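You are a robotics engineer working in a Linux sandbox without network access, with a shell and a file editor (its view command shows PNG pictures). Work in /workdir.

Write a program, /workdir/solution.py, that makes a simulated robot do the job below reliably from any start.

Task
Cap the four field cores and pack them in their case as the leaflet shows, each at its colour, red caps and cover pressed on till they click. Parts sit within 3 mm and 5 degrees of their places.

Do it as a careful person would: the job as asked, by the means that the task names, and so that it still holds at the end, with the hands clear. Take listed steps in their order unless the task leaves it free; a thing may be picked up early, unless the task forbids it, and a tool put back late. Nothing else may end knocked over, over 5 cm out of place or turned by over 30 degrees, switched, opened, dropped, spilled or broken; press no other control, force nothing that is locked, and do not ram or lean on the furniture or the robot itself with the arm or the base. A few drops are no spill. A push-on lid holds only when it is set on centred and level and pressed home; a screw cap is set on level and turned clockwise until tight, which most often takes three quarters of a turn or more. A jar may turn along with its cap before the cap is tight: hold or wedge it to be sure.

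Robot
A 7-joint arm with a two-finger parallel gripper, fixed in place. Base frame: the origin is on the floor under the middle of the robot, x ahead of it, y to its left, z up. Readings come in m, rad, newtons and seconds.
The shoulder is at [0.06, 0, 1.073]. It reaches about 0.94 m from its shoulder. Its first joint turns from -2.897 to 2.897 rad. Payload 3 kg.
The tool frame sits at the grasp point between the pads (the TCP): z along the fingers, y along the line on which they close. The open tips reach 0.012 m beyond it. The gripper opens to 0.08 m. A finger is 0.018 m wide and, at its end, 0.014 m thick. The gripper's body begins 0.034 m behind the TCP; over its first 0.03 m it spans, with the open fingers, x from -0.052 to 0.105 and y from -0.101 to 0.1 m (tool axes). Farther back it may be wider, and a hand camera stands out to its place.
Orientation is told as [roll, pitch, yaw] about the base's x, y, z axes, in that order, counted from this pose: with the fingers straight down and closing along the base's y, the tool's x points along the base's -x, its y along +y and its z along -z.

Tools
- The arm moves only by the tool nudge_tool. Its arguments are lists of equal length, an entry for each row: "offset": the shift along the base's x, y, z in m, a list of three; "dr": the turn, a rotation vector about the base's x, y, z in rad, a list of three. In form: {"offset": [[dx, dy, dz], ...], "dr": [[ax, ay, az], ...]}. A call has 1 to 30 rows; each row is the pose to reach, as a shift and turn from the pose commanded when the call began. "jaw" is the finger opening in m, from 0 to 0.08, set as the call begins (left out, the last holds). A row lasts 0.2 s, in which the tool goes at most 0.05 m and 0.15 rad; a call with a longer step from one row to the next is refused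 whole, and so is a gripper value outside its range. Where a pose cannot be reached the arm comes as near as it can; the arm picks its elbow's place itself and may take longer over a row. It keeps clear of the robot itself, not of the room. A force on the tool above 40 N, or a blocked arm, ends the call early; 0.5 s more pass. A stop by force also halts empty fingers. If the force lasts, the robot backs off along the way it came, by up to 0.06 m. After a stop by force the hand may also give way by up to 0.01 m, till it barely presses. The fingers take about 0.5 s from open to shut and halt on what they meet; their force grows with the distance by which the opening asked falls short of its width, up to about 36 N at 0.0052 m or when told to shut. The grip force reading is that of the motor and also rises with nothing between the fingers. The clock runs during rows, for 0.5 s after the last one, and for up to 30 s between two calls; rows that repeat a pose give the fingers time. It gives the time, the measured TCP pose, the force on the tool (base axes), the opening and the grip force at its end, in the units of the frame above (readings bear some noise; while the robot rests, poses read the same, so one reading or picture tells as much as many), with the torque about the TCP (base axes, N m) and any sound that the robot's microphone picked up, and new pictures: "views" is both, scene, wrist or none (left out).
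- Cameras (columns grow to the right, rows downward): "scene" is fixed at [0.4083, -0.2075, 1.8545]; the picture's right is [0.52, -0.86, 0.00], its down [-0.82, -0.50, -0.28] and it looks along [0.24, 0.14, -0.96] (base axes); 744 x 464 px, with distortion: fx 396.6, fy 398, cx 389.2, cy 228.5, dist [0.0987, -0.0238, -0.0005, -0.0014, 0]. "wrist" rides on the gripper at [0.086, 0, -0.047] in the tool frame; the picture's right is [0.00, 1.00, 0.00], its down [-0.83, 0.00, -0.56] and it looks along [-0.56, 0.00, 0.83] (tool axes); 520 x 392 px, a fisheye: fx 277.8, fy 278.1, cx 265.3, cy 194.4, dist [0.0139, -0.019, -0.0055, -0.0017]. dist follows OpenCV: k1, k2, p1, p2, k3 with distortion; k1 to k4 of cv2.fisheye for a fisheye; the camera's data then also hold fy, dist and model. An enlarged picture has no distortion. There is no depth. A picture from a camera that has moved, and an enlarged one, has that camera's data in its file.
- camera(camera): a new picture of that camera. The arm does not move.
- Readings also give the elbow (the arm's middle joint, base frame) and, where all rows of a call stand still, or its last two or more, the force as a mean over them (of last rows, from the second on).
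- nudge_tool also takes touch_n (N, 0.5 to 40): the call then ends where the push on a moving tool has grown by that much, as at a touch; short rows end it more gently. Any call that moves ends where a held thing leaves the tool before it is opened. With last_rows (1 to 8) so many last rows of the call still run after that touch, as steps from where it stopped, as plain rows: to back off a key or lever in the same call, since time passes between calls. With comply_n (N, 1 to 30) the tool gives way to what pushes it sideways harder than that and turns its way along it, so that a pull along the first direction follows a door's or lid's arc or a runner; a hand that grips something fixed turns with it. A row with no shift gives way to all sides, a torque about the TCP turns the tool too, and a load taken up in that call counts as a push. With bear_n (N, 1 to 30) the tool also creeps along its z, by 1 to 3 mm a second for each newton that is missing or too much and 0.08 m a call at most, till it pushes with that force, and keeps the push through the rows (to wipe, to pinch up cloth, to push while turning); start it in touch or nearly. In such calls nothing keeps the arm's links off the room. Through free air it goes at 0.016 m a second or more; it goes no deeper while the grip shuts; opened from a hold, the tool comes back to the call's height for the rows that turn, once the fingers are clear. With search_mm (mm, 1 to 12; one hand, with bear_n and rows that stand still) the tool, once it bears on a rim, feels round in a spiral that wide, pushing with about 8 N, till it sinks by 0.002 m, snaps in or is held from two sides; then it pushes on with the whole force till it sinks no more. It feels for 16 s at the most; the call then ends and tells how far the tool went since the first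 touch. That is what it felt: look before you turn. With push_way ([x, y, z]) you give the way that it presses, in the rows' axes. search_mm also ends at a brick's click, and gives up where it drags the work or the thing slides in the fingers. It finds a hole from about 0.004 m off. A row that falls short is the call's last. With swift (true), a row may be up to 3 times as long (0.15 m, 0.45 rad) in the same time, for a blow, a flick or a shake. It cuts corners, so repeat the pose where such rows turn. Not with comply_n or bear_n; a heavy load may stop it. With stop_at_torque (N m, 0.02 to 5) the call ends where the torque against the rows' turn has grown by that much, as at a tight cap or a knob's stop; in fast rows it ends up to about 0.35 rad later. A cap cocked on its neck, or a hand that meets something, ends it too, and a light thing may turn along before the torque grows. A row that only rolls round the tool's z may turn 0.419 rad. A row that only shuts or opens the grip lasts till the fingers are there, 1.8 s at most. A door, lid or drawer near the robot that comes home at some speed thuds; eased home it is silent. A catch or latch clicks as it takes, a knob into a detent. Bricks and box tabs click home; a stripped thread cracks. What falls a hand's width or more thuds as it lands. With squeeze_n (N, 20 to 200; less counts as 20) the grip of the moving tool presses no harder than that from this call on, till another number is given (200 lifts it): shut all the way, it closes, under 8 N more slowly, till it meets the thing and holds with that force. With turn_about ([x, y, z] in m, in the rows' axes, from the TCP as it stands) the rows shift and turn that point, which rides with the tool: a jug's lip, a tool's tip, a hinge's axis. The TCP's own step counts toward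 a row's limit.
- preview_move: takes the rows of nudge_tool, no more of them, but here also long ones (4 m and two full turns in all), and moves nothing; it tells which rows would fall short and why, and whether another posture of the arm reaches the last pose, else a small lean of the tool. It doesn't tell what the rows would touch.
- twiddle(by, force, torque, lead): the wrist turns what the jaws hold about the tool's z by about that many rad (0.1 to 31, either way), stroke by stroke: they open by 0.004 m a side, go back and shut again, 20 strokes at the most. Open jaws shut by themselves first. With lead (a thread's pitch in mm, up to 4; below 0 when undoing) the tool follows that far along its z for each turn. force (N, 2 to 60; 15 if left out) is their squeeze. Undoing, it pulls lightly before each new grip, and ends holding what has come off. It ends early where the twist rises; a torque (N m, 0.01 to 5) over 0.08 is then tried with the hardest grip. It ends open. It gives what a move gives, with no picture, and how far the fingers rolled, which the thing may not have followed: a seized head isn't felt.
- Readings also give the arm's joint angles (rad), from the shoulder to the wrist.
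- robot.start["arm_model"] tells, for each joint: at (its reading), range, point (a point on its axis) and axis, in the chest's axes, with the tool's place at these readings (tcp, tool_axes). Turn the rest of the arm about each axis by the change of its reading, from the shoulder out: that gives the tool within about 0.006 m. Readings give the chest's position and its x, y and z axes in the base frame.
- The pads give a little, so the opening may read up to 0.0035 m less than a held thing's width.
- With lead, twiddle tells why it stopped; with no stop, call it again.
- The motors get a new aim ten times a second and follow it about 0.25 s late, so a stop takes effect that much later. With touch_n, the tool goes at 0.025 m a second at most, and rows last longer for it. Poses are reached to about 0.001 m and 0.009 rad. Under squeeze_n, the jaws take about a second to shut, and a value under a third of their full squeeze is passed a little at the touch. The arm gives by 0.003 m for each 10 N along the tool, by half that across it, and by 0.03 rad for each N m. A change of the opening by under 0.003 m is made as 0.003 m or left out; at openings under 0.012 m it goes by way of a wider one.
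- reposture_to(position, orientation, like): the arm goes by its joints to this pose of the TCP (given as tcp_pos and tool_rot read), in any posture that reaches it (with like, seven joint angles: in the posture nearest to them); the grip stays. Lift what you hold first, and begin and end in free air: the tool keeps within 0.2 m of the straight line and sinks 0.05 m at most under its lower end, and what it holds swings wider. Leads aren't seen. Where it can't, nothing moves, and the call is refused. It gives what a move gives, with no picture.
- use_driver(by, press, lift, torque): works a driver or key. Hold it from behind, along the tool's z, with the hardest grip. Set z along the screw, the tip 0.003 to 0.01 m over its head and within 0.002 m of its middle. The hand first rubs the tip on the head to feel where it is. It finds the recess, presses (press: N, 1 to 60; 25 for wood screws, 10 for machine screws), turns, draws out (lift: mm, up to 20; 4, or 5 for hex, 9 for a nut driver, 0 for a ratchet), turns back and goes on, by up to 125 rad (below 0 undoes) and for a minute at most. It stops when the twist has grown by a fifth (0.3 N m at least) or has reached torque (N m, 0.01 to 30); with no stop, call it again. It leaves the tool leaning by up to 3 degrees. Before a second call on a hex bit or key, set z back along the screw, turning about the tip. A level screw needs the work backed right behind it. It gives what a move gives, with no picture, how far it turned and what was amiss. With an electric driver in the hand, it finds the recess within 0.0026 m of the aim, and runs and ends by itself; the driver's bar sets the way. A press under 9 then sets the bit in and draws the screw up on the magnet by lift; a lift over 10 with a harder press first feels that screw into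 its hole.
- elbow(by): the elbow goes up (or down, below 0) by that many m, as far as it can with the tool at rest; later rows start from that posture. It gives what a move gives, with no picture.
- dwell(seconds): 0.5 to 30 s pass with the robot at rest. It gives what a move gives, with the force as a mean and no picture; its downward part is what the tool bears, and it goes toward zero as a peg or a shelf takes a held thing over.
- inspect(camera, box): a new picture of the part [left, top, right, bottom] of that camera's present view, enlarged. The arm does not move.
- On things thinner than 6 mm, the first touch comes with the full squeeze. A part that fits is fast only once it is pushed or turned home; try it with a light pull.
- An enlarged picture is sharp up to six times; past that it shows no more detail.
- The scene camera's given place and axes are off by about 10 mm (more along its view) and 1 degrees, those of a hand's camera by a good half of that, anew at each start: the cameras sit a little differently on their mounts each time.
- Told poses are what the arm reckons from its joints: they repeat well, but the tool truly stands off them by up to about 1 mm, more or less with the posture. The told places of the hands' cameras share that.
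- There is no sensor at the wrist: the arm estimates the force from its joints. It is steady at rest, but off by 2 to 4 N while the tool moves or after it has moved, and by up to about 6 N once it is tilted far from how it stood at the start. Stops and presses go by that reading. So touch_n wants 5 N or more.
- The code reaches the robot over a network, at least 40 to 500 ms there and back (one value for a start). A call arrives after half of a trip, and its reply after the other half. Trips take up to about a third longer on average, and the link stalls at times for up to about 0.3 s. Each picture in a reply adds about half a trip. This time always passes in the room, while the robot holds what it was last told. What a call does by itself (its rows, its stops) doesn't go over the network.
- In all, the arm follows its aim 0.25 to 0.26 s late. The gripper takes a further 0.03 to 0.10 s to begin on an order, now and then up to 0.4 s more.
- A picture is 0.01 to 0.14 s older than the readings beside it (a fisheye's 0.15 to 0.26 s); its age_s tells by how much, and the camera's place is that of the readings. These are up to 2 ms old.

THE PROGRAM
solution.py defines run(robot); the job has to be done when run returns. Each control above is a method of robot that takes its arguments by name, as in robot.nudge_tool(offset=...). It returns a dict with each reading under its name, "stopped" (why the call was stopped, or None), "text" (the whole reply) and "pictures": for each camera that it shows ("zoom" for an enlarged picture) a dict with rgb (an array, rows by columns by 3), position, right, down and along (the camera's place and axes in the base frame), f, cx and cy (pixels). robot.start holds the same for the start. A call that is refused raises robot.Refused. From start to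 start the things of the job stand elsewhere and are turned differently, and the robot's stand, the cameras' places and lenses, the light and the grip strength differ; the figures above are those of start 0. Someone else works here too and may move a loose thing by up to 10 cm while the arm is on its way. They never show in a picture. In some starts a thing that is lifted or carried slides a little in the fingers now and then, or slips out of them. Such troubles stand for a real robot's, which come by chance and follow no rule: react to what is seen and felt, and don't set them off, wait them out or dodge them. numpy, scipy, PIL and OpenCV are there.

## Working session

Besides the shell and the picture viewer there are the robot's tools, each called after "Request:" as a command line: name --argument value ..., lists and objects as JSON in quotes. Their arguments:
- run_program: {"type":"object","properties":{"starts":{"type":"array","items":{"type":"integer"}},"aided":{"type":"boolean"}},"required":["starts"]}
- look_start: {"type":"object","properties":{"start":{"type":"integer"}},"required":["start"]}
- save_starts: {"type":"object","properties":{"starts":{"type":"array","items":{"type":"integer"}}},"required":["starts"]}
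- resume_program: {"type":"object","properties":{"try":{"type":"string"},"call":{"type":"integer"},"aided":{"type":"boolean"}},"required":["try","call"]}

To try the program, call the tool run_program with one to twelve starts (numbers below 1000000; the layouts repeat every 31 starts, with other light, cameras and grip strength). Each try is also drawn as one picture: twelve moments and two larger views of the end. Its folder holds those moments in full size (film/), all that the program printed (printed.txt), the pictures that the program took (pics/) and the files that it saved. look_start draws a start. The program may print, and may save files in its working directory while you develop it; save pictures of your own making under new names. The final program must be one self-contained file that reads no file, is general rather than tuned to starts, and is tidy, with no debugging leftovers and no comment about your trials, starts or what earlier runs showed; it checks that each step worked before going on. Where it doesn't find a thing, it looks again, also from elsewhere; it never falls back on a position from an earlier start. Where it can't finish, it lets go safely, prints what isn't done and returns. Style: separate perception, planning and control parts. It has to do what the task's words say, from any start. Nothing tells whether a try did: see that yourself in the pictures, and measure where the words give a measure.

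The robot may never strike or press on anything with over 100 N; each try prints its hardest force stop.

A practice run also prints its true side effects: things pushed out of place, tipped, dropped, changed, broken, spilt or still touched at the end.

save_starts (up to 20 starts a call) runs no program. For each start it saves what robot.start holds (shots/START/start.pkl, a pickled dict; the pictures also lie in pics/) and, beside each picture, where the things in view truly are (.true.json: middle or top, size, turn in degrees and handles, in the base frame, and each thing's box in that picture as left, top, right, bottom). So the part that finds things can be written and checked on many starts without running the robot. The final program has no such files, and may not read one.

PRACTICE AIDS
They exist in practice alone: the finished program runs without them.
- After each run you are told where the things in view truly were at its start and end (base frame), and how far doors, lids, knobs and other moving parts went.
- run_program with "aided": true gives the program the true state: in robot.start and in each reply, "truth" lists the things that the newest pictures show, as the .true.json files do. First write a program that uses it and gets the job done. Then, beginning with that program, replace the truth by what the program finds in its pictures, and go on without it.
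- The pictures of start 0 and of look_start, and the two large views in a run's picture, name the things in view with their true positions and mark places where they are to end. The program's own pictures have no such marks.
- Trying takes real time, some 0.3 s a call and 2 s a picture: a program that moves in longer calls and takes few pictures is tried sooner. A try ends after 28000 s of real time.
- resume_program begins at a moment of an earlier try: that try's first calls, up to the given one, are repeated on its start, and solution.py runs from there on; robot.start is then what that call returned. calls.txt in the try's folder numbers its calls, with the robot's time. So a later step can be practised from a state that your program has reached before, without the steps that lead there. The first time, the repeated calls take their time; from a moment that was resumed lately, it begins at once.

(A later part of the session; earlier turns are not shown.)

```bash
cd /workdir; cat src/a_head.py src/b_view.py
```

```text
"""Cap four field cores and pack them in their case.

The leaflet's order is kept: foot caps into the wells, each core into the foot cap at its
colour (label to the front), red caps pressed on, the cover pressed on.

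Parts of this file: measures, perception, planning, control, and the job that joins them.
Lengths are in metres, angles in radians, forces in newtons.
"""
import contextlib
import functools
import itertools
from dataclasses import dataclass, field

import cv2
import numpy as np
from scipy.ndimage import maximum_filter
from scipy.optimize import least_squares, linear_sum_assignment
from scipy.signal import fftconvolve

# ======================================================================================
# Measures
# ======================================================================================

# The case. Its frame: origin in the middle of the deck, x along the row, y to the back.
DECK_HEIGHT = 0.024
DECK_HALF = (0.157, 0.043)
BASE_X, BASE_Y, BASE_TOP = 0.1672, (-0.0654, 0.0535), -0.0078
WELLS = (np.arange(4) - 1.5) * 0.076
WELL_MOUTH, WELL_BORE, WELL_CHAMFER, WELL_DEPTH = 0.031, 0.03025, 0.0012, 0.008
TAG_HALF, TAG_Y = 0.0241, (-0.0641, -0.0509)

# The cover. Its frame: origin in the middle of the handle's bar, x along the bar.
BAR_HALF = (0.054, 0.008, 0.007)
LEG_HALF, LEG_X = (0.007, 0.008, 0.008), 0.047
HANDLE_BEVEL = 0.002
SHELL_HALF, SHELL_HEIGHT = (0.162, 0.048), 0.063
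BAR_HEIGHT = 0.086

# The leaflet. Its frame: origin in the middle of its lower edge, y to the back.
LEAFLET_HALF_WIDTH, LEAFLET_TOP = 0.21, np.array([0, 0.135, 0.265])


@dataclass(frozen=True)
class Kind:
    """A sort of part. A round part's frame lies in its middle, z along its axis."""
    name: str
    radius: float       # half the width between the pads
    half: float         # from its frame down to its underside
    seat: float         # height of its underside over the deck, once in place
    rim: float          # height over the deck of the rim that it has to pass
    grip: float         # height of the TCP over its underside
    squeeze: float
    bevel: float = 0.0  # by how much its lower edge is cut back
    snaps: bool = False


FOOT = Kind("foot cap", 0.0294, 0.008, -0.008, 0.0, 0.0185, 24, 0.0003)
CORE = Kind("core", 0.0265, 0.025, -0.005, 0.009, 0.038, 36, 0.0006)
CAP = Kind("red cap", 0.0294, 0.0063, 0.0358, 0.045, 0.0145, 30, 0.0002, True)
COVER = Kind("cover", 0.008, BAR_HEIGHT, -0.008, 0.0, BAR_HEIGHT - 0.002, 36, snaps=True)
BELOW = {CORE: FOOT, CAP: CORE}
FOOT_BORE, FOOT_RIM = 0.0276, 0.0078
CORE_BORE, BAND_TOP, TEXT_HALF_ANGLE = 0.0251, 0.018, 0.53
# The F on a label: the bearings round it, and its strokes as (from, to, low, high).
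LETTER_BEARINGS = (-0.614, 0.016)
LETTER_STROKES = ((-0.494, -0.374, -0.0095, 0.008), (-0.494, -0.064, 0.005, 0.008),
                  (-0.494, -0.074, -0.0025, 0.0005))
# The cores' bands against the grey of the deck, as logs of red, green and blue less their mean.
# A label has the colour of the white band.
BANDS = np.array([[0.7, 0.4, -1.1], [-0.1, 0.36, -0.26], [-0.4, -0.06, 0.46], [0.16, 0.04, -0.2]])
YELLOW, GREEN, BLUE, WHITE = range(4)
BEARINGS = np.radians(np.arange(0, 360, 2))
PLAY, LABEL_PLAY = 0.003, 0.06     # how far a seated part may be off, and a core turned

# The robot. Hand boxes are (lowest corner, highest corner) in the tool frame.
SHOULDER = np.array([0.06, 0.0, 1.073])
ARM_SPAN, WRIST_DROP, WRIST_OFFSET = 0.7194, 0.207, 0.088
ROLL_RANGE = (-1.9, 3.45)
JAW_OPEN, FINGER_TIP = 0.08, 0.012
CAMERA_AT, CAMERA_ALONG = np.array([0.086, 0, -0.047]), np.array([-0.56, 0, 0.83])
HAND_BOXES = (((-0.022, -0.103, -0.06), (0.022, 0.103, -0.034)),
              ((-0.032, -0.103, -0.16), (0.032, 0.103, -0.06)),
              ((-0.052, -0.02, -0.09), (-0.02, 0.02, -0.038)),
              ((0.02, -0.018, -0.1), (0.108, 0.018, -0.04)),
              ((-0.06, -0.06, -0.3), (0.06, 0.06, -0.11)))
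DOWN = np.diag([-1.0, 1.0, -1.0])
X, Y, Z = np.eye(3)


def finger_boxes(jaw):
    """The boxes that hold the two fingers at an opening."""
    steps = ((0.0, 0.014, -0.008, FINGER_TIP), (0.004, 0.02, -0.018, -0.008),
             (0.006, 0.027, -0.034, -0.018))
    return [((-0.0095, min(s * (jaw / 2 + a), s * (jaw / 2 + b)), z0),
             (0.0095, max(s * (jaw / 2 + a), s * (jaw / 2 + b)), z1))
            for s in (-1, 1) for a, b, z0, z1 in steps]


class Setback(Exception):
    """A step did not work; it may work at another try."""


class Stuck(Exception):
    """The job cannot go on."""


# ======================================================================================
# Geometry
# ======================================================================================

def unit(v):
    return v / (np.linalg.norm(v, axis=-1, keepdims=True) + 1e-12)


def wrap(angle):
    return (angle + np.pi) % (2 * np.pi) - np.pi


def heading(angle):
    return np.stack([np.cos(angle), np.sin(angle), np.zeros_like(angle, float)], -1)


def circle(count):
    return heading(np.linspace(0, 2 * np.pi, count, endpoint=False))


def turn(vector):
    """The rotation matrices of rotation vectors."""
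    vector = np.asarray(vector, float)
    angle = np.linalg.norm(vector, axis=-1)[..., None, None]
    k = np.cross(np.eye(3), unit(vector)[..., None, :])
    return np.eye(3) + np.sin(angle) * k + (1 - np.cos(angle)) * k @ k


def turn_vector(matrix):
    return cv2.Rodrigues(np.ascontiguousarray(matrix))[0].ravel()


def swing(a, b):
    """The rotation vector of the shortest turn from direction a to direction b."""
    axis = np.cross(a, b)
    if np.linalg.norm(axis) < 1e-9:
        return np.zeros(3) if a @ b > 0 else np.pi * unit(np.cross(a, X if abs(a[0]) < 0.9 else Y))
    return unit(axis) * np.arctan2(np.linalg.norm(axis), a @ b)


def grid(*axes):
    return np.stack(np.meshgrid(*axes, indexing="ij"), -1).reshape(-1, len(axes))


def spread(limit, step):
    """Values from -limit to limit, zero among them."""
    n = int(round(limit / step))
    return np.arange(-n, n + 1) * step


@dataclass
class Pose:
    """A place and axes (as columns); both may hold a stack of poses."""
    p: np.ndarray
    axes: np.ndarray = field(default_factory=lambda: np.eye(3))

    @staticmethod
    def level(p, yaw):
        return Pose(np.asarray(p, float), turn(np.multiply.outer(yaw, Z)))

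    def __matmul__(self, other):
        return Pose(self.p + (self.axes @ other.p[..., None])[..., 0], self.axes @ other.axes)

    def __getitem__(self, i):
        return Pose(self.p[i], self.axes[i])

    def inverse(self):
        return Pose(-self.p @ self.axes, self.axes.T)

    def out(self, points):
        """Points of this frame, told in the outer frame."""
        points = np.asarray(points, float)
        origin = self.p[..., None, :] if self.p.ndim > 1 else self.p
        return points @ np.swapaxes(self.axes, -1, -2) + origin

    def into(self, points):
        return (points - self.p) @ self.axes

    def moved(self, step):
        """This pose shifted and turned along its own axes by (x, y, z, rx, ry, rz)."""
        return self @ Pose(step[..., :3], turn(step[..., 3:]))

    @property
    def yaw(self):
        return np.arctan2(self.axes[1, 0], self.axes[0, 0])

    @property
    def tilt(self):
        return np.arccos(np.clip(self.axes[2, 2], -1, 1))


def box_points(low, high, step):
    """Points on the faces of a box."""
    points = grid(*[np.linspace(a, b, int(np.ceil((b - a) / step)) + 1) for a, b in zip(low, high)])
    return points[(np.isclose(points, low) | np.isclose(points, high)).any(1)]


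@dataclass
class Body:
    """A box, or a cylinder along its z, given by its half sizes."""
    pose: Pose
    half: tuple
    round: bool = False
    clear: bool = False     # whether the camera sees through it

    def distance(self, points):
        q = abs(self.pose.into(points))
        if self.round:
            q = np.stack([np.hypot(q[..., 0], q[..., 1]), q[..., 2]], -1) - self.half[1:]
        else:
            q = q - self.half
        return np.linalg.norm(np.maximum(q, 0), axis=-1) + np.minimum(q.max(-1), 0)

    def skin(self, step=0.02):
        """Points on its surface."""
        if not self.round:
            return self.pose.out(box_points(np.negative(self.half), self.half, step))
        ring = self.half[0] * circle(24)
        return self.pose.out(np.concatenate([ring + z * self.half[2] * Z for z in (-1, 0, 1)]))

    def may_hide(self, point, eye):
        """False if a plane parts this body from both the point and the eye."""
        distance = self.distance(point)
        away = unit(self.distance(point + 1e-4 * np.eye(3)) - distance)
        return distance + away @ (eye - point) < 0.03


def box(pose, low, high, clear=False):
    return Body(pose @ Pose(np.add(low, high) / 2), tuple(np.subtract(high, low) / 2), clear=clear)


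def home_of(kind, well):
    """A part's place in the case's frame."""
    return np.array([0 if kind is COVER else WELLS[well], 0, kind.seat + kind.half])


def bodies_of(kind, pose):
    if kind is not COVER:
        return [Body(pose, (kind.radius, kind.radius, kind.half), True)]
    roof = SHELL_HEIGHT - BAR_HEIGHT
    return [box(pose, (-SHELL_HALF[0], -SHELL_HALF[1], -BAR_HEIGHT), (*SHELL_HALF, roof), clear=True),
            box(pose, (-BAR_HALF[0], -BAR_HALF[1], roof), BAR_HALF)]


# ======================================================================================
# Perception: pictures, and fitting a shape's edges to them
# ======================================================================================

class View:
    """One picture with its camera. The mount is the error of the camera's told pose."""

    def __init__(self, picture, mount):
        self.rgb = picture["rgb"]
        self.size = np.array(self.rgb.shape[1::-1])
        u, _, vt = np.linalg.svd(np.column_stack([picture[k] for k in ("right", "down", "along")]))
        self.told = Pose(np.array(picture["position"], float), u @ vt)
        self.focal = np.array([picture["f"], picture.get("fy", picture["f"])])
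        self.centre = np.array([picture["cx"], picture["cy"]])
        self.model, self.dist = picture.get("model"), picture.get("dist")
        self.smooth = cv2.GaussianBlur(self.rgb.astype(np.float32), (0, 0), 0.8)
        self.clear = np.zeros(self.rgb.shape[:2], np.uint8)
        self.clear[3:-3, 3:-3] = 1
        if self.model == "fisheye":
            rows, columns = np.indices(self.clear.shape)
            self.clear[np.hypot(columns - self.centre[0], rows - self.centre[1]) > 1.08 * self.focal[0]] = 0
        self.layers = {}
        self.set_mount(mount)

    def set_mount(self, mount):
        self.camera = self.told.moved(mount)

    def project(self, points):
        q = self.camera.into(points)
        if self.model == "fisheye":
            r = np.hypot(q[..., 0], q[..., 1]) + 1e-12
            angle = np.minimum(np.arctan2(r, q[..., 2]), 1.3)
            bent = angle * np.polyval([*self.dist[3::-1], 1], angle ** 2)
            xy = q[..., :2] * (bent / r)[..., None]
        else:
            xy = np.clip(q[..., :2] / np.maximum(q[..., 2:], 1e-4), -2, 2)
            if self.model:
                k1, k2, _, _, k3 = self.dist
                xy = xy * np.polyval([k3, k2, k1, 1], np.minimum((xy ** 2).sum(-1), 2))[..., None]
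        return xy * self.focal + self.centre

    def layer(self, name):
        """The picture in one of the terms in which edges are looked for; all stay above zero."""
        if name not in self.layers:
            red, green, blue = np.moveaxis(self.smooth, 2, 0)
            self.layers[name] = {"light": lambda: (red + green + blue) / 3 + 25,
                                 "blue": lambda: blue + 25,
                                 "unred": lambda: 200 * (green + 6) / (red + green + 12),
                                 "colour": lambda: self.smooth + 25}[name]()
        return self.layers[name]

    @staticmethod
    def read(image, pixels, how=cv2.INTER_LINEAR):
        flat = pixels.reshape(-1, 2).astype(np.float32)
        maps = np.pad(flat, ((0, 1024 - len(flat) % 1024), (0, 0))).reshape(-1, 1024, 2)
        values = cv2.remap(image, maps, None, how).reshape(-1, *image.shape[2:])[:len(flat)]
        return values.reshape(pixels.shape[:-1] + image.shape[2:])

    def shows(self, pixels, mask=None):
        return self.read(self.clear if mask is None else mask, pixels, cv2.INTER_NEAREST) > 0

    def without(self, bodies):
        """The mask of clear pixels, less those that the bodies cover."""
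        mask = self.clear.copy()
        for body in bodies:
            points = body.skin()
            ahead = points[self.camera.into(points)[:, 2] > 0.005]
            if len(ahead) > 2:
                hull = cv2.convexHull(np.round(self.project(ahead)).astype(np.int32))
                cv2.fillConvexPoly(mask, hull, 0)
                cv2.polylines(mask, [hull], True, 0, 7)
        return mask

    def hiders(self, bodies, point):
        return [body for body in bodies if body.may_hide(point, self.camera.p)]

    def pixel_size(self, point):
        return np.linalg.norm(point - self.camera.p, axis=-1) / self.focal[0]


@dataclass
class Edges:
    """Points on a shape's edges in its own frame. The layer grows along `outward`; on the
    layer "colour" it may change either way."""
    layer: str
    points: np.ndarray
    along: np.ndarray
    outward: np.ndarray
    valid: np.ndarray


def join(parts):
    """One set of edges for each layer."""
    joined = []
    for layer in dict.fromkeys(e.layer for e in parts):
        same = [e for e in parts if e.layer == layer]
        joined.append(Edges(layer, *[np.concatenate([getattr(e, k) for e in same], -2)
                                     for k in ("points", "along", "outward")],
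                            np.concatenate([e.valid for e in same], -1)))
    return joined


def edges(layer, eye, points, along, outward, valid=True):
    """Edges with all arrays brought to one shape, for one eye or a stack of eyes."""
    arrays = np.broadcast_arrays(points, along, outward, eye[..., None, :])[:3]
    return Edges(layer, *arrays, np.broadcast_to(valid, arrays[0].shape[:-1]))


def stretch(a, b, count):
    """Points evenly between two ends, and their direction."""
    a, b = np.asarray(a, float), np.asarray(b, float)
    return a + (np.arange(count)[:, None] + 1) / (count + 1) * (b - a), unit(b - a)


def rectangle(xs, ys, z, counts):
    """The sides of a level rectangle: points, direction, outward."""
    for y, outward in zip(ys, (-Y, Y)):
        yield *stretch((xs[0], y, z), (xs[1], y, z), counts[0]), outward
    for x, outward in zip(xs, (-X, X)):
        yield *stretch((x, ys[0], z), (x, ys[1], z), counts[1]), outward


def case_shape(eye):
    parts = [edges("light", eye, p, t, -n) for p, t, n in
             rectangle((-DECK_HALF[0], DECK_HALF[0]), (-DECK_HALF[1], DECK_HALF[1]), 0, (48, 16))]
    ring = circle(40)
    for x in WELLS:
        facing = (ring * unit((eye[..., None, :] - x * X - WELL_MOUTH * ring) * (X + Y))).sum(-1)
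        along = np.cross(Z, ring)
        parts.append(edges("light", eye, x * X + WELL_MOUTH * ring, along, ring, facing > 0.3))
        parts.append(edges("light", eye, x * X + WELL_BORE * ring - WELL_CHAMFER * Z, along, ring,
                           facing < -0.3))
        for p, t, n in rectangle((x - TAG_HALF, x + TAG_HALF), TAG_Y, BASE_TOP, (8, 4)):
            over_deck = p[:, 1] - BASE_TOP * (eye[..., 1:2] - p[:, 1]) / (eye[..., 2:] - BASE_TOP)
            parts.append(edges("light", eye, p, t, -n, over_deck < -DECK_HALF[1] - 0.002))
    return join(parts)


def round_shape(kind):
    """The outline of a round part as an eye sees it; for a core also the rim round its soil."""
    layer = {FOOT: "light", CAP: "unred", CORE: "colour"}[kind]
    steps = np.linspace(-1, 1, 42)[1:-1]
    heights, _ = stretch(-kind.half * Z, kind.half * Z, int(kind.half / 0.002))

    def shape(eye):
        bearing = np.arctan2(eye[..., 1:2], eye[..., :1])
        away = np.hypot(eye[..., :1], eye[..., 1:2])
        graze = np.arccos(np.minimum(kind.radius / (away + 1e-9), 1))
        parts = []
        for end, radius in ((1, kind.radius), (-1, kind.radius - kind.bevel)):
            face_seen = end * eye[..., 2:] > kind.half
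            ring = heading(np.where(face_seen, bearing + np.pi + steps * (np.pi - graze),
                                    bearing + steps * graze))
            outward = np.where(face_seen[..., None], ring, unit(ring + end * Z))
            parts.append(edges(layer, eye, radius * ring + end * kind.half * Z,
                               np.cross(Z, ring), outward, face_seen | (graze > 0.5)))
            side = heading(bearing + end * graze)
            parts.append(edges(layer, eye, kind.radius * side + heights, Z, side, graze > 0.5))
        if kind is CORE:
            parts[0] = soil_shape(eye)[0]
        return join(parts)

    return shape


def soil_shape(eye):
    """The rim round a core's soil."""
    ring = circle(100)
    return [edges("blue", eye, CORE_BORE * ring + CORE.half * Z, np.cross(Z, ring), ring,
                  eye[..., 2:] > CORE.half + 0.1 * np.hypot(eye[..., :1], eye[..., 1:2]))]


def band_shape(eye):
    """The upper edge of a core's band, which the shadow of a held cap does not shift."""
    ring = circle(160)
    facing = (ring * unit((eye[..., None, :] - CORE.radius * ring) * (X + Y))).sum(-1)
    return [edges("colour", eye, CORE.radius * ring + BAND_TOP * Z, np.cross(Z, ring), Z, facing > 0.15)]


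def rim_shape(eye):
    """The rim of a foot cap, which shows also against a dark well: the inner edge of its near
    half and the outer edge of its far half."""
    ring = circle(120)
    near = (ring * (eye[..., None, :] - FOOT.radius * ring)).sum(-1) > 0
    radius = np.where(near, FOOT_BORE, FOOT.radius)[..., None]
    return [edges("light", eye, radius * ring + FOOT_RIM * Z, np.cross(Z, ring), ring)]


def crosses_box(points, eye, centre, half):
    """Whether the lines through an eye and points pass through a box."""
    ray = eye - points
    ray = np.where(abs(ray) < 1e-9, 1e-9, ray)
    a, b = (centre - half - points) / ray, (centre + half - points) / ray
    return np.minimum(a, b).max(-1) < np.maximum(a, b).min(-1)


def handle_shape(eye):
    """The outline of the cover's handle: a bar on two legs, all with rounded edges."""
    leg_z = -BAR_HALF[2] - LEG_HALF[2]
    boxes = [(np.zeros(3), np.array(BAR_HALF))]
    boxes += [(np.array([x, 0, leg_z]), np.array(LEG_HALF)) for x in (-LEG_X, LEG_X)]
    parts, eyes = [], eye[..., None, :]
    for centre, half in boxes:
        inner = half - HANDLE_BEVEL
        for k, s1, s2 in itertools.product(range(3), (-1, 1), (-1, 1)):
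            along, n1, n2 = np.eye(3)[k], s1 * np.eye(3)[k - 1], s2 * np.eye(3)[k - 2]
            middle = centre + (n1 + n2) * inner
            points, _ = stretch(middle - along * inner, middle + along * inner,
                                30 if inner[k] > 0.02 else 5)
            outward = unit(np.cross(along, eyes - points))
            outward = outward * np.sign(outward @ (n1 + n2))[..., None]
            valid = (outward @ n1 > -0.02) & (outward @ n2 > -0.02)
            points = points + HANDLE_BEVEL * outward
            for other, other_half in boxes:
                if other is not centre:
                    valid = valid & ~crosses_box(points + 0.001 * outward, eyes, other, other_half)
            parts.append(edges("light", eye, points, along, outward, valid))
    return join(parts)


def leaflet_shape(eye):
    """The lower edge of the leaflet and the lower part of its sides."""
    side, up = LEAFLET_HALF_WIDTH * X, 0.6 * LEAFLET_TOP
    return join([edges("blue", eye, *stretch(s * side, s * side + up, 20), -s * X) for s in (-1, 1)]
                + [edges("blue", eye, *stretch(-side, side, 30), unit(up))])


def shape_of(kind):
    return handle_shape if kind is COVER else round_shape(kind)


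def close_shape(kind):
    """The edges by which a part is measured from close by."""
    return rim_shape if kind is FOOT else shape_of(kind)


def edge_normals(view, points, along, outward):
    """Where edge points lie in a picture, and the outward direction there."""
    pixels = view.project(points)
    normals = unit(view.project(points + 1e-4 * along) - pixels)[..., ::-1] * (1, -1)
    side = ((view.project(points + 1e-4 * outward) - pixels) * normals).sum(-1, keepdims=True)
    return pixels, normals * np.sign(side)


def contrast(views, shape, poses, gap, thin=1, full=0.4):
    """For each of a stack of poses, how clearly the pictures show the shape's edges, to within
    a gap: 0 for not at all, 1 for all over."""
    total, count = np.zeros(len(poses.p)), np.zeros(len(poses.p))
    for view, start in itertools.product(views, range(0, len(poses.p), 1000)):
        some = slice(start, start + 1000)
        batch = poses[some]
        eye = ((view.camera.p - batch.p)[:, None] @ batch.axes)[:, 0]
        for e in shape(eye):
            used = np.flatnonzero(e.valid.any(0))[::thin]
            if not len(used):
                continue
            points, across = e.points[:, used], gap * e.outward[:, used]
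            inner, outer = (view.project(batch.out(points + s * across)) for s in (-1, 1))
            inside, outside = (view.read(view.layer(e.layer), x) for x in (inner, outer))
            step = 2 * (outside - inside) / (outside + inside + 1)
            if e.layer == "colour":
                step = abs(step).max(-1)
            seen = e.valid[:, used] & view.shows(inner) & view.shows(outer)
            total[some] += (np.clip(step / full, -1, 1) * seen).sum(1)
            count[some] += seen.sum(1)
    return total / np.maximum(count, max(0.6 * count.max(), 1))


def find_edges(view, shape, pose, reach, mask):
    """Search across each edge point for the edge in the picture. Gives the points, their pull
    (pixels for each metre of shift), the edge's offset in pixels and whether there was one."""
    found = []
    span = max(2.0, reach / view.pixel_size(pose.p))
    offsets = spread(span + 1, 0.5)
    for e in shape(pose.into(view.camera.p)):
        points = pose.out(e.points[e.valid])
        pixels, normals = edge_normals(view, points, e.along[e.valid] @ pose.axes.T,
                                       e.outward[e.valid] @ pose.axes.T)
        seen = view.shows(pixels + 2 * normals, mask) & view.shows(pixels - 2 * normals, mask)
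        if not seen.any():
            continue
        points, pixels, normals = points[seen], pixels[seen], normals[seen]
        line = pixels[:, None] + offsets[:, None] * normals[:, None]
        profile = view.read(view.layer(e.layer), line)
        slope = (profile[:, 2:] - profile[:, :-2]) / (profile.mean(1, keepdims=True) + 1)
        if e.layer == "colour":
            slope = np.linalg.norm(slope, axis=-1) / 2
        slope = slope * view.shows(line[:, 1:-1], mask)
        a, b, c = slope[:, :-2], slope[:, 1:-1], slope[:, 2:]
        merit = b * ((b >= a) & (b >= c)) * np.exp(-0.5 * (offsets[2:-2] / span) ** 2)
        k, i = merit.argmax(1), np.arange(len(points))
        a, b, c = a[i, k], b[i, k], c[i, k]
        offset = offsets[2:-2][k] + 0.25 * (a - c) / np.minimum(a - 2 * b + c, -1e-6)
        pull = np.stack([((view.project(points + 1e-5 * d) - pixels) * normals).sum(1) / 1e-5
                         for d in np.eye(3)], 1)
        found.append((points, pull, offset, (merit[i, k] > 0) & (b > 0.02)))
    return [np.concatenate(x) for x in zip(*found)] if found else None


@dataclass
class Fit:
    pose: Pose
    support: float      # share of the edge points in view that lie on an edge
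    count: int          # edge points in view
    mount: np.ndarray


def fit_edges(views, shape, pose, leeway, reaches, hidden=(), mount=None, slop=0.0005):
    """Move a shape till its edges lie on those in the pictures. The leeway tells how far each
    of its six freedoms may be off the first pose; a reach is how far a round searches; within
    the slop a point counts as lying on an edge. Blur may swell the shape. With a mount, the
    camera's mount is fitted too."""
    prior = pose
    masks = [view.without(hidden) for view in views]
    stiffness = 1 / (np.array([*leeway, 0.3, *[0.01] * 3, *[0.02] * 3]) + 1e-7) ** 2
    n = 7 if mount is None else 13
    support, count = 0.0, 0
    for reach in reaches:
        rows, offsets, near, count = [], [], [], 0
        for view, mask in zip(views, masks):
            found = find_edges(view, shape, pose, reach, mask)
            if found is None:
                continue
            count += len(found[0])
            points, pull, offset = (x[found[3]] for x in found[:3])
            camera = view.camera
            rows.append(np.hstack([
                pull @ pose.axes, np.cross(points - pose.p, pull) @ pose.axes, np.ones((len(pull), 1)),
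                -pull @ camera.axes, -np.cross(points - camera.p, pull) @ camera.axes]))
            offsets.append(offset)
            near.append(np.full(len(offset), max(0.8, slop / view.pixel_size(pose.p))))
        if sum(map(len, offsets)) < 12:
            return Fit(pose, 0.0, count, mount)
        rows, offsets = np.vstack(rows)[:, :n], np.concatenate(offsets)
        off = prior.inverse() @ pose
        off = np.concatenate([off.p, turn_vector(off.axes), [0], np.zeros(6) if mount is None else mount])
        step = np.zeros(n)
        for _ in range(10):
            miss = offsets - rows @ step
            weight = 1 / (1 + (miss / max(0.6, 2 * np.median(abs(miss)))) ** 2) ** 2
            step = np.linalg.solve(rows.T @ (rows * weight[:, None]) + np.diag(stiffness[:n]),
                                   rows.T @ (weight * offsets) - (stiffness * off)[:n])
        support = (abs(offsets - rows @ step) < np.concatenate(near)).sum() / count
        pose = pose.moved(step[:6])
        if mount is not None:
            mount = mount + step[7:]
            for view in views:
                view.set_mount(mount)
    return Fit(pose, support, count, mount)


def fit_near(view, shape, pose, limits, step, leeway, hidden=()):
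    """Find a shape within limits (along its own x, y, z) of a pose."""
    poses = pose.moved(grid(*[spread(limit, step) for limit in limits], [0], [0], [0]))
    first = poses[contrast([view], shape, poses, 0.7 * step, thin=2).argmax()]
    return fit_edges([view], shape, first, leeway, np.geomspace(1.5 * step, 0.0015, 5), hidden)


def share_in_view(view, shape, pose, hidden):
    """The share of a shape's outline that a picture could show."""
    points = np.concatenate([e.points[e.valid] for e in shape(pose.into(view.camera.p))])
    return view.shows(view.project(pose.out(points)), view.without(hidden)).mean()
```

```bash
cd /workdir; cat src/c_case.py src/d_parts.py
```

```text
# ======================================================================================
# Perception: the case
# ======================================================================================

def case_template(step):
    """How bright and how grey the case is, seen from above."""
    x, y = np.meshgrid(spread(0.18, step), spread(0.078, step))
    bright, grey = np.full(x.shape, 0.5), np.zeros(x.shape)
    base = (abs(x) < BASE_X) & (y > BASE_Y[0]) & (y < BASE_Y[1])
    bright[base], grey[base] = -0.3, 0.5
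    bright[(abs(x) < DECK_HALF[0]) & (abs(y) < DECK_HALF[1])] = 0.4
    for well in WELLS:
        bright[np.hypot(x - well, y) < WELL_MOUTH] = -0.1
        bright[(abs(x - well) < TAG_HALF) & (y > TAG_Y[0]) & (y < TAG_Y[1])] = 0.4
    return cv2.GaussianBlur(np.dstack([bright, grey]).astype(np.float32), (0, 0), 0.8)


def find_case(view, heights=np.arange(0.67, 0.87, 0.03), stacks=lambda case: ()):
    """The case's pose from one picture, or None. Its deck lies near one of the heights, and
    the stacks in it hide some of it."""
    step, count = 0.005, 110
    template = case_template(step)
    red, _, blue = np.moveaxis(view.smooth + 4, 2, 0)
    image = np.dstack([np.log(view.smooth.max(2) + 25), np.clip(np.log(blue / red), -0.8, 0.3)])
    offsets = np.stack(np.meshgrid(*[spread(count * step, step)] * 2), -1) @ np.eye(2, 3)
    dither = (0.05 * (np.indices(offsets.shape[:2]).sum(0) % 2)).astype(np.float32)
    sight = view.camera.axes[:, 2]
    guesses = []
    for height in heights:
        middle = view.camera.p + sight * (height - view.camera.p[2]) / sight[2]
        pixels = view.project(middle + offsets)
        plan, seen = view.read(image, pixels), view.shows(pixels)
        plan[~seen] = plan[seen].mean(0)
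        best = (-np.inf, None)
        for yaw in np.radians(np.arange(0, 360, 5)):
            warp = cv2.getRotationMatrix2D((count, count), np.degrees(yaw), 1)
            turned = cv2.warpAffine(plan, warp, plan.shape[:2], borderMode=cv2.BORDER_REPLICATE)
            match = sum(cv2.matchTemplate(turned[..., c] + dither, template[..., c].copy(),
                                          cv2.TM_CCOEFF_NORMED) for c in (0, 1))
            _, score, _, at = cv2.minMaxLoc(match)
            if score > best[0]:
                xy = (np.add(at, np.array(template.shape[1::-1]) // 2) - count) * step
                best = (score, Pose.level(Pose.level(middle, yaw).out([*xy, 0]), yaw))
        guesses.append(best)
    fits = [fit_edges([view], case_shape, pose, (0.02, 0.02, 0.03, 0.01, 0.01, 0.1),
                      (0.008, 0.006, 0.004, 0.003, 0.002, 0.002), stacks(pose))
            for _, pose in sorted(guesses, key=lambda g: -g[0])[:3]]
    best = max(fits, key=lambda f: f.support * min(f.count, 300))
    return Pose.level(best.pose.p, best.pose.yaw) if best.support > 0.6 and best.count > (150 if stacks(best.pose) else 250) else None


def calibrate(views, case):
    """The case's pose and the camera's mount, from pictures of the case from several sides."""
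    fits = [fit_near(view, case_shape, case, (0.025,) * 3, 0.005, (0.03,) * 6) for view in views]
    good = [(view, fit) for view, fit in zip(views, fits) if fit.support > 0.6 and fit.count > 150]
    if len(good) < 4:
        raise Setback("the case shows in too few pictures")
    marks = grid((-0.1, 0.1), (-0.04, 0.04), [0])

    def misses(x):
        seen = [view.told.moved(x[:6]) @ view.camera.inverse() @ fit.pose for view, fit in good]
        true = Pose.level(case.p + x[6:9], case.yaw + x[9])
        return np.concatenate([(pose.out(marks) - true.out(marks)).ravel() for pose in seen] + [0.05 * x])

    x = least_squares(misses, np.zeros(10), loss="soft_l1", f_scale=0.002).x
    for view in views:
        view.set_mount(x[:6])
    fit = fit_edges(views, case_shape, Pose.level(case.p + x[6:9], case.yaw + x[9]),
                    (0.02, 0.02, 0.02, 0, 0, 0.05), (0.004, 0.003, 0.002, 0.002, 0.0015), mount=x[:6])
    a_well_off = fit.pose.moved(grid(np.diff(WELLS)[0] * spread(1, 1), *[[0]] * 5))
    if fit.support < 0.65 or contrast(views, case_shape, a_well_off, 0.002).argmax() != 1:
        raise Setback("the pictures of the case disagree")
    return fit


def chroma(colours):
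    """Colours with their brightness taken out."""
    logs = np.log(colours + 8)
    return logs - logs.mean(-1, keepdims=True)


def read_case(views, case):
    """The chroma of the deck, which is grey, and the colour of the tag at each well."""
    def chroma_at(points):
        pixels = [view.project(case.out(points)) for view in views]
        return chroma(np.median(np.concatenate(
            [view.read(view.smooth, at)[view.shows(at)] for view, at in zip(views, pixels)]), 0))

    grey = chroma_at(grid(spread(0.14, 0.01), (-0.037, 0.037), [0]))
    tags = np.array([chroma_at(grid(x + spread(0.016, 0.004), [np.mean(TAG_Y)], [BASE_TOP])) for x in WELLS])
    return grey, linear_sum_assignment((((tags - grey)[:, None] - BANDS) ** 2).sum(2))[1]


# ======================================================================================
# Perception: the loose things
# ======================================================================================

def plan_view(view, layer, height, step, limit):
    """A picture laid onto a level plane: the plane's points, the layer there and what shows."""
    middle = view.camera.p + 0.1 * view.camera.axes[:, 2]
    points = np.stack(np.meshgrid(*[spread(limit, step)] * 2), -1) @ np.eye(2, 3) + [*middle[:2], height]
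    pixels = view.project(points)
    return points, view.read(view.layer(layer), pixels), view.shows(pixels).astype(np.float32)


def darker_within(plan, seen, inner, *outers):
    """At each place, by how much an inner patch is darker than the darkest of some outer ones."""
    means, enough = [], True
    for patch in (inner, *outers):
        kernel = (patch / patch.sum()).astype(np.float32)
        total, share = fftconvolve(np.stack([plan * seen, seen]), kernel[None], "same", axes=(1, 2))
        means.append(np.maximum(total / np.maximum(share, 0.1), 1))
        enough = enough & (share > 0.6)
    return np.log(np.min(means[1:], 0) / means[0]) * enough


def peaks(score, least, apart, most):
    """The places of the highest peaks of a score."""
    at = np.argwhere((score == maximum_filter(score, apart)) & (score > least))
    return [tuple(i) for i in at[np.argsort(-score[tuple(at.T)])[:most]]]


def guess_round(view, kind, floor):
    """Places on a level floor where the upper face of a round part may show."""
    layer, radius = {FOOT: ("light", FOOT.radius), CAP: ("unred", CAP.radius), CORE: ("blue", CORE_BORE)}[kind]
    points, plan, seen = plan_view(view, layer, floor + 2 * kind.half, 0.004, 0.5)
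    r = np.hypot(*np.meshgrid(*[spread(0.04, 0.004)] * 2)) - radius
    score = darker_within(plan, seen, (r < -0.002) & (r > -0.014), (r > 0.001) & (r < 0.008))
    return [Pose(points[at] - kind.half * Z) for at in peaks(score, 0.17, 9, 30)]


def guess_cover(view, floor):
    """Poses over a level floor in which the bar of the cover's handle may show."""
    points, plan, seen = plan_view(view, "light", floor + BAR_HEIGHT, 0.003, 0.36)
    xy = np.stack(np.meshgrid(*[spread(0.069, 0.003)] * 2), -1) @ np.eye(2, 3)
    yaws, scores = np.radians(np.arange(0, 180, 6)), []
    for yaw in yaws:
        u, v, _ = np.moveaxis(abs(xy @ turn(yaw * Z)), -1, 0)
        scores.append(darker_within(plan, seen, (u < 0.05) & (v < 0.006),
                                    (u < 0.036) & (v > 0.013) & (v < 0.022),
                                    (u > 0.059) & (u < 0.068) & (v < 0.008)))
    best = np.argmax(scores, 0)
    return [Pose.level(points[at], yaws[best[at]]) for at in peaks(np.max(scores, 0), 0.25, 11, 5)]


def face_fits(view, kind, pose, grey):
    """Whether a round part's upper face has its sort's look: black, red or speckled soil."""
    points = grid(spread(0.016, 0.002), spread(0.016, 0.002), [kind.half])
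    pixels = view.project(pose.out(points[np.hypot(*points.T[:2]) < 0.016]))
    colours = view.read(view.smooth, pixels)[view.shows(pixels)]
    if len(colours) < 30:
        return False
    red, green, _ = chroma(np.median(colours, 0)) - grey
    light = np.log(colours.sum(1) + 42)
    speckle = np.median(abs(light - np.median(light)))
    note("face", kind.name, pose.p, red - green, speckle) #D
    return {FOOT: abs(red - green) < 0.2, CAP: red - green > 0.5,
            CORE: 0.06 < red - green < 0.7 and speckle > 0.025}[kind]


def coarseness(view, point):
    """How much of a level face at a point one pixel spans."""
    return view.pixel_size(point) / max(unit(view.camera.p - point)[2], 0.01)


def confirm(view, kind, pose, bodies, grey):
    """The exact pose of an upright part that is near a guessed pose, or None."""
    shape, hidden = shape_of(kind), view.hiders(bodies, pose.p)
    if coarseness(view, pose.p) > 0.003 or share_in_view(view, shape, pose, hidden) < 0.6:
        return None
    leeway = (0.01, 0.01, 0, 0, 0, 0.1 if kind is COVER else 0)
    fit = fit_near(view, shape, pose, (0.008, 0.008, 0), 0.002, leeway, hidden)
    clear = contrast([view], shape, fit.pose.moved(np.zeros((1, 6))), 0.002)[0]
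    note("confirm", kind.name, fit.pose.p, fit.support, clear) #D
    if fit.support < (0.5 if kind is CORE else 0.7) or clear < 0.55:
        return None
    return fit.pose if kind is COVER or face_fits(view, kind, fit.pose, grey) else None


def fit_leaflet(view, pose):
    fit = fit_edges([view], leaflet_shape, pose, (0.02, 0.02, 0, 0, 0, 0.1), (0.012, 0.008, 0.005, 0.003))
    note("leaflet", fit.pose.p, fit.pose.yaw, fit.support, fit.count) #D
    return fit.pose if fit.support > 0.6 and fit.count > 35 else None


def find_leaflet(view, case):
    """The pose of the leaflet, which stands somewhere behind the case, or None."""
    poses = case.moved(grid(spread(0.24, 0.012), 0.26 + spread(0.156, 0.012), [-DECK_HEIGHT],
                            [0], [0], spread(0.45, 0.05)))
    return fit_leaflet(view, poses[contrast([view], leaflet_shape, poses, 0.008, thin=2).argmax()])


class Side:
    """What the pictures have shown of a core's side, in one column for each bearing."""
    HEIGHTS = np.linspace(-0.011, 0.01, 15)

    def __init__(self):
        self.colours = np.zeros((len(self.HEIGHTS), len(BEARINGS), 3))
        self.grain = np.full(len(BEARINGS), np.inf)

    def add(self, view, middle, hidden):
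        points = middle + CORE.radius * heading(BEARINGS)
        facing = (unit(view.camera.p - points) * heading(BEARINGS)).sum(1)
        grain = view.pixel_size(points) / np.maximum(facing, 1e-3)
        pixels = view.project(points + self.HEIGHTS[:, None, None] * Z)
        better = (facing > 0.3) & (grain < np.minimum(self.grain, 0.004))
        better &= view.shows(pixels, view.without(hidden)).all(0)
        self.colours[:, better] = view.read(view.smooth, pixels)[:, better]
        self.grain[better] = grain[better]

    def band(self, grey):
        """The colour of the band, or None while too little of it has shown."""
        columns = chroma(np.median(self.colours, 0))[np.isfinite(self.grain)] - grey
        votes = np.bincount(np.linalg.norm(columns[:, None] - BANDS, axis=2).argmin(1), minlength=len(BANDS))
        if votes[:WHITE].max() >= 12:
            return int(votes[:WHITE].argmax())
        return WHITE if votes[WHITE] > 55 else None

    def label(self):
        """The likeliest bearing of the label, and whether that is sure."""
        seen, value = self.grain < 0.003, self.colours.max(2) + 10
        ink = np.clip((1 - value.min(0) / value.max(0) - 0.14) / 0.2, 0, 1)
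        within = abs(wrap(BEARINGS[:, None] - BEARINGS)) < TEXT_HALF_ANGLE
        cost = (abs(ink - within) * seen).sum(1)
        likely = cost < cost.min() + 1.5
        near = np.cos(np.minimum(1.5 * abs(wrap(BEARINGS[:, None] - BEARINGS)), np.pi / 2))
        group = likely * (near[(likely * (near @ likely)).argmax()] > 0.3)
        bearing = np.angle(group @ np.exp(1j * BEARINGS))
        inked = (ink * seen) @ (abs(wrap(BEARINGS - bearing)) < TEXT_HALF_ANGLE)
        return bearing, bool(inked > 17 and (abs(wrap(BEARINGS[likely] - bearing)) < 0.08).all())


def label_turn(view, core):
    """By how much a core is turned from a pose, going by the F on its label, or None."""
    step, limit = np.radians(0.5), np.radians(32)

    def sheet(bearings, heights):
        return np.meshgrid(np.arange(bearings[0], bearings[1], step), np.arange(*heights, 0.0005))

    bearing, height = sheet(LETTER_BEARINGS, (-0.0105, 0.0095))
    letter = np.any([(bearing > a) & (bearing < b) & (height > low) & (height < high)
                     for a, b, low, high in LETTER_STROKES], 0)
    bearing, height = sheet(np.add(LETTER_BEARINGS, (-limit, limit)), (-0.012, 0.011))
    points = CORE.radius * heading(bearing - np.pi / 2) + height[..., None] * Z
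    dark = -np.log(view.read(view.smooth, view.project(core.out(points))).max(2) + 10)
    match = cv2.matchTemplate(dark, cv2.GaussianBlur(np.float32(letter), (0, 0), 2), cv2.TM_CCOEFF_NORMED)
    _, score, _, (column, _) = cv2.minMaxLoc(match)
    note("letter", column * step - limit, score) #D
    return column * step - limit if score > 0.68 else None


@dataclass(eq=False)
class Part:
    kind: Kind
    pose: Pose
    grain: float = np.inf       # how coarse the picture was that gave the pose
    misses: int = 0             # pictures in a row that should have shown it and did not
    side: Side = field(default_factory=Side)
    well: int = None            # where it is seated

    def bodies(self):
        return bodies_of(self.kind, self.pose)


class Scene:
    """What is known of the table, kept up to date with every picture."""

    def __init__(self, case, grey, tags):
        self.case, self.grey, self.tags = case, grey, tags
        self.table = case.p[2] - DECK_HEIGHT
        self.leaflet = None
        self.case_lost = False
        self.loose = []
        self.seated = []            # their poses are told in the case's frame
        self.ground = [case.p]      # points that are known to lie over the table

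    def seat(self, kind, well, yaw=0.0):
        """Where a part belongs; the yaw counts from the case's."""
        return self.case @ Pose.level(home_of(kind, well), yaw)

    def fixed_bodies(self):
        bodies = [box(self.case, (-BASE_X, BASE_Y[0], -DECK_HEIGHT), (BASE_X, BASE_Y[1], BASE_TOP)),
                  box(self.case, (-DECK_HALF[0], -DECK_HALF[1], BASE_TOP), (*DECK_HALF, 0))]
        if self.leaflet:
            sheet = self.leaflet @ Pose(np.zeros(3), turn(swing(Z, unit(LEAFLET_TOP))))
            bodies.append(box(sheet, (-LEAFLET_HALF_WIDTH, 0, 0),
                              (LEAFLET_HALF_WIDTH, 0.04, np.linalg.norm(LEAFLET_TOP))))
        return bodies + self.stacks()

    def stacks(self, case=None):
        return [body for part in self.seated for body in bodies_of(part.kind, (case or self.case) @ part.pose)]

    def bodies(self, *but):
        return self.fixed_bodies() + self.loose_bodies(*but)

    def loose_bodies(self, *but):
        return [body for part in self.loose if part not in but for body in part.bodies()]

    def of_kind(self, kind):
        return [part for part in self.loose if part.kind is kind]

    def wanted(self, kind):
        return (1 if kind is COVER else len(WELLS)) - sum(part.kind is kind for part in self.seated)

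    def follow_case(self, view, held=(), least_shift=0.0):
        """Keep up with the case, which is loose. Gives its pose as this picture has it, which takes
        out the arm's error at this spot; None if the picture does not show it there."""
        if self.at(COVER, None):
            return None
        hidden = [body for body in (*self.stacks(), *self.loose_bodies(), *held) if not body.clear]
        fit = fit_edges([view], case_shape, self.case, (0.004, 0.004, 0.001, 0, 0, 0.02),
                        (0.005, 0.003, 0.002, 0.001), hidden)
        note("case", self.case.into(fit.pose.p), wrap(fit.pose.yaw - self.case.yaw), fit.support, fit.count) #D
        if fit.count > 60:
            self.case_lost = fit.support < 0.35
        if fit.count < 30 or fit.support < 0.6:
            return None
        if np.linalg.norm((fit.pose.p - self.case.p)[:2]) >= least_shift:
            self.case = Pose.level([*fit.pose.p[:2], self.case.p[2]], fit.pose.yaw)
        return fit.pose

    def at(self, kind, well):
        """The part of a sort that is seated at a well, or None."""
        return next((part for part in self.seated if part.kind is kind and part.well == well), None)

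    def sight_seated(self, view, part, case, held=()):
        """Keep up with a seated part, which has some play. Gives its pose as this picture has it,
        or None if the picture does not show it within that play."""
        place = case @ part.pose
        others = [body for body in self.stacks() if np.linalg.norm((body.pose.p - place.p)[:2]) > 0.03]
        hidden = [] if part.kind is COVER else view.hiders(others, place.p)
        pose = measure_seated(view, part.kind, place, [*hidden, *held], shaded=bool(held))
        if pose is None or np.linalg.norm((case.into(pose.p) - home_of(part.kind, part.well))[:2]) > PLAY:
            return None
        part.pose = case.inverse() @ pose
        return pose

    def sight_seat(self, view, kind, well, yaw, held):
        """A part's seat as this picture has it: on the part below, else in the case. None if
        the picture shows neither. Through the cover only the red caps show well."""
        if kind is COVER:
            return self.seat(kind, well, yaw) if self.caps_show(view, held) else None
        case = self.follow_case(view, held)
        seat = (case or self.case) @ Pose.level(home_of(kind, well), yaw)
        if kind in BELOW:
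            below = self.at(BELOW[kind], well)
            seen = self.sight_seated(view, below, case or self.case, held)
            seat.p[:2] = (case or self.case).out(below.pose.p)[:2]
            if seen:
                return seat
        return case and seat

    def caps_show(self, view, held):
        """Whether a picture shows the seated red caps where they are taken to be."""
        view.clear = view.without([body for body in held if not body.clear])
        scores = [contrast([view], shape_of(CAP), (self.case @ part.pose).moved(np.zeros((1, 6))), 0.003, full=0.04)[0]
                  for part in self.seated if part.kind is CAP]
        note("caps", scores) #D
        return max(scores) > 0.6

    def label_errors(self, views):
        """For each well, by how much its core is turned from having its label to the front."""
        errors = {}
        for well in range(len(WELLS)):
            top = self.at(CAP, well) or self.at(CORE, well)
            view = min(views, key=lambda view: view.pixel_size(self.case.out(top.pose.p)))
            core = self.seat(CORE, well)
            core.p[:2] = (measure_seated(view, top.kind, self.case @ top.pose) or core).p[:2]
            errors[well] = label_turn(view, core)
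        return errors

    def update(self, view):
        self.follow_case(view, least_shift=0.003)
        if not self.leaflet or (share_in_view(view, leaflet_shape, self.leaflet, ()) > 0.6
                                and not fit_leaflet(view, self.leaflet)):
            self.leaflet = find_leaflet(view, self.case) or self.leaflet
        bodies = self.fixed_bodies()
        for kind in (COVER, CORE, CAP, FOOT):
            if self.wanted(kind):
                self.merge(view, kind, self.detect(view, kind, bodies))
                bodies += [body for part in self.of_kind(kind) if not part.misses for body in part.bodies()]

    def detect(self, view, kind, bodies):
        """The poses of the parts of one sort that a picture shows standing on the table."""
        def confirmed(guesses):
            free = [pose for pose in guesses
                    if min(body.distance(pose.p) for body in bodies) > kind.radius - 0.012]
            return [pose for pose in (confirm(view, kind, pose, bodies, self.grey) for pose in free) if pose]

        if kind is not COVER:
            return confirmed(guess_round(view, kind, self.table))
        return (confirmed([part.pose for part in self.of_kind(COVER)])
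                or confirmed(guess_cover(view, self.table))[:1])

    def merge(self, view, kind, poses):
        """Match what a picture shows with what is known; a part that has moved counts as new."""
        seen = []
        for pose in poses:
            near = [part for part in self.of_kind(kind) if np.linalg.norm(part.pose.p - pose.p) < 0.012]
            part = near[0] if near else Part(kind, pose)
            grain = coarseness(view, pose.p)
            if grain < 1.3 * part.grain or np.linalg.norm(part.pose.p - pose.p) > 4 * grain:
                part.pose, part.grain = pose, grain
            part.misses = 0
            self.loose = [other for other in self.loose if np.linalg.norm(other.pose.p - pose.p) > 0.045]
            self.loose.append(part)
            self.ground.append(pose.p)
            seen.append((part, pose))
        for part, pose in seen if kind is CORE else ():
            part.side.add(view, pose.p, view.hiders(self.bodies(part), pose.p))
        for part in self.of_kind(kind):
            if all(part is not other for other, _ in seen) and coarseness(view, part.pose.p) < 0.002:
                hidden = view.hiders(self.bodies(part), part.pose.p)
                part.misses += share_in_view(view, shape_of(kind), part.pose, hidden) > 0.85
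        for part in sorted(self.of_kind(kind), key=lambda p: (p.misses, p.grain))[self.wanted(kind):]:
            if part.misses:
                self.loose.remove(part)


def measure_loose(view, part, hidden):
    """The pose of a part that the fingers are about to take, or None if it has gone."""
    leeway = (0.01, 0.01, 0, 0, 0, 0.1 * (part.kind is COVER))
    fit = fit_edges([view], shape_of(part.kind), part.pose, leeway, (0.005, 0.003, 0.002, 0.002), hidden,
                    slop=0.0005 if part.kind is COVER else 0.0015)
    note("loose", part.kind.name, fit.pose.p - part.pose.p, fit.support, fit.count) #D
    return fit.pose if fit.support > 0.65 and np.linalg.norm(fit.pose.p - part.pose.p) < 0.005 else None


def measure_held(view, kind, pose, hand):
    """The pose of a held part, which may have slid or swung between the pads, or None. A swing
    that is too small to be told from the error of the measurement is left out."""
    shape, reaches = close_shape(kind), (0.003, 0.002, 0.0015, 0.001)
    twist = Pose.level(np.zeros(3), (kind is not COVER) * (pose.inverse() @ hand @ Pose(np.zeros(3), DOWN)).yaw)
    start, leeway = pose @ twist, (0.01, 0.001, 0.01, 0.01, 0.1, 0.005 * (kind is COVER))
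    fit = fit_edges([view], shape, start, leeway, reaches)
    if fit.support < 0.75:
        slides = start.moved(grid(spread(0.016, 0.002), [0], spread(0.016, 0.002), [0], spread(0.4, 0.08), [0]))
        first = slides[contrast([view], shape, slides, 0.0015, thin=2).argmax()]
        wide = fit_edges([view], shape, first, leeway, reaches)
        note("wide", (start.inverse() @ wide.pose).p, wide.pose.tilt, wide.support, wide.count) #D
        fit = wide if wide.support > fit.support + 0.15 else fit
    note("held", kind.name, (start.inverse() @ fit.pose).p, fit.pose.tilt, fit.support, fit.count) #D
    if fit.support < 0.55:
        return None
    swung = abs(turn_vector(start.axes.T @ fit.pose.axes)[1]) > 0.04
    return fit.pose @ twist.inverse() if swung else Pose(fit.pose.p, pose.axes)


def measure_seated(view, kind, seat, hidden=(), shaded=False):
    """The pose of a part that lies level and at full depth in its seat, or None."""
    leeway = (0.002, 0.002, 0, 0, 0, 0.02 * (kind is COVER))
    shape = close_shape(kind) if kind is not CORE else band_shape if shaded else soil_shape
    fit = fit_edges([view], shape, seat, leeway, (0.002, 0.002, 0.0015, 0.001), hidden)
    note("seated", kind.name, seat.into(fit.pose.p), fit.support, fit.count) #D
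    return fit.pose if fit.support > 0.55 and fit.count > 20 else None
```

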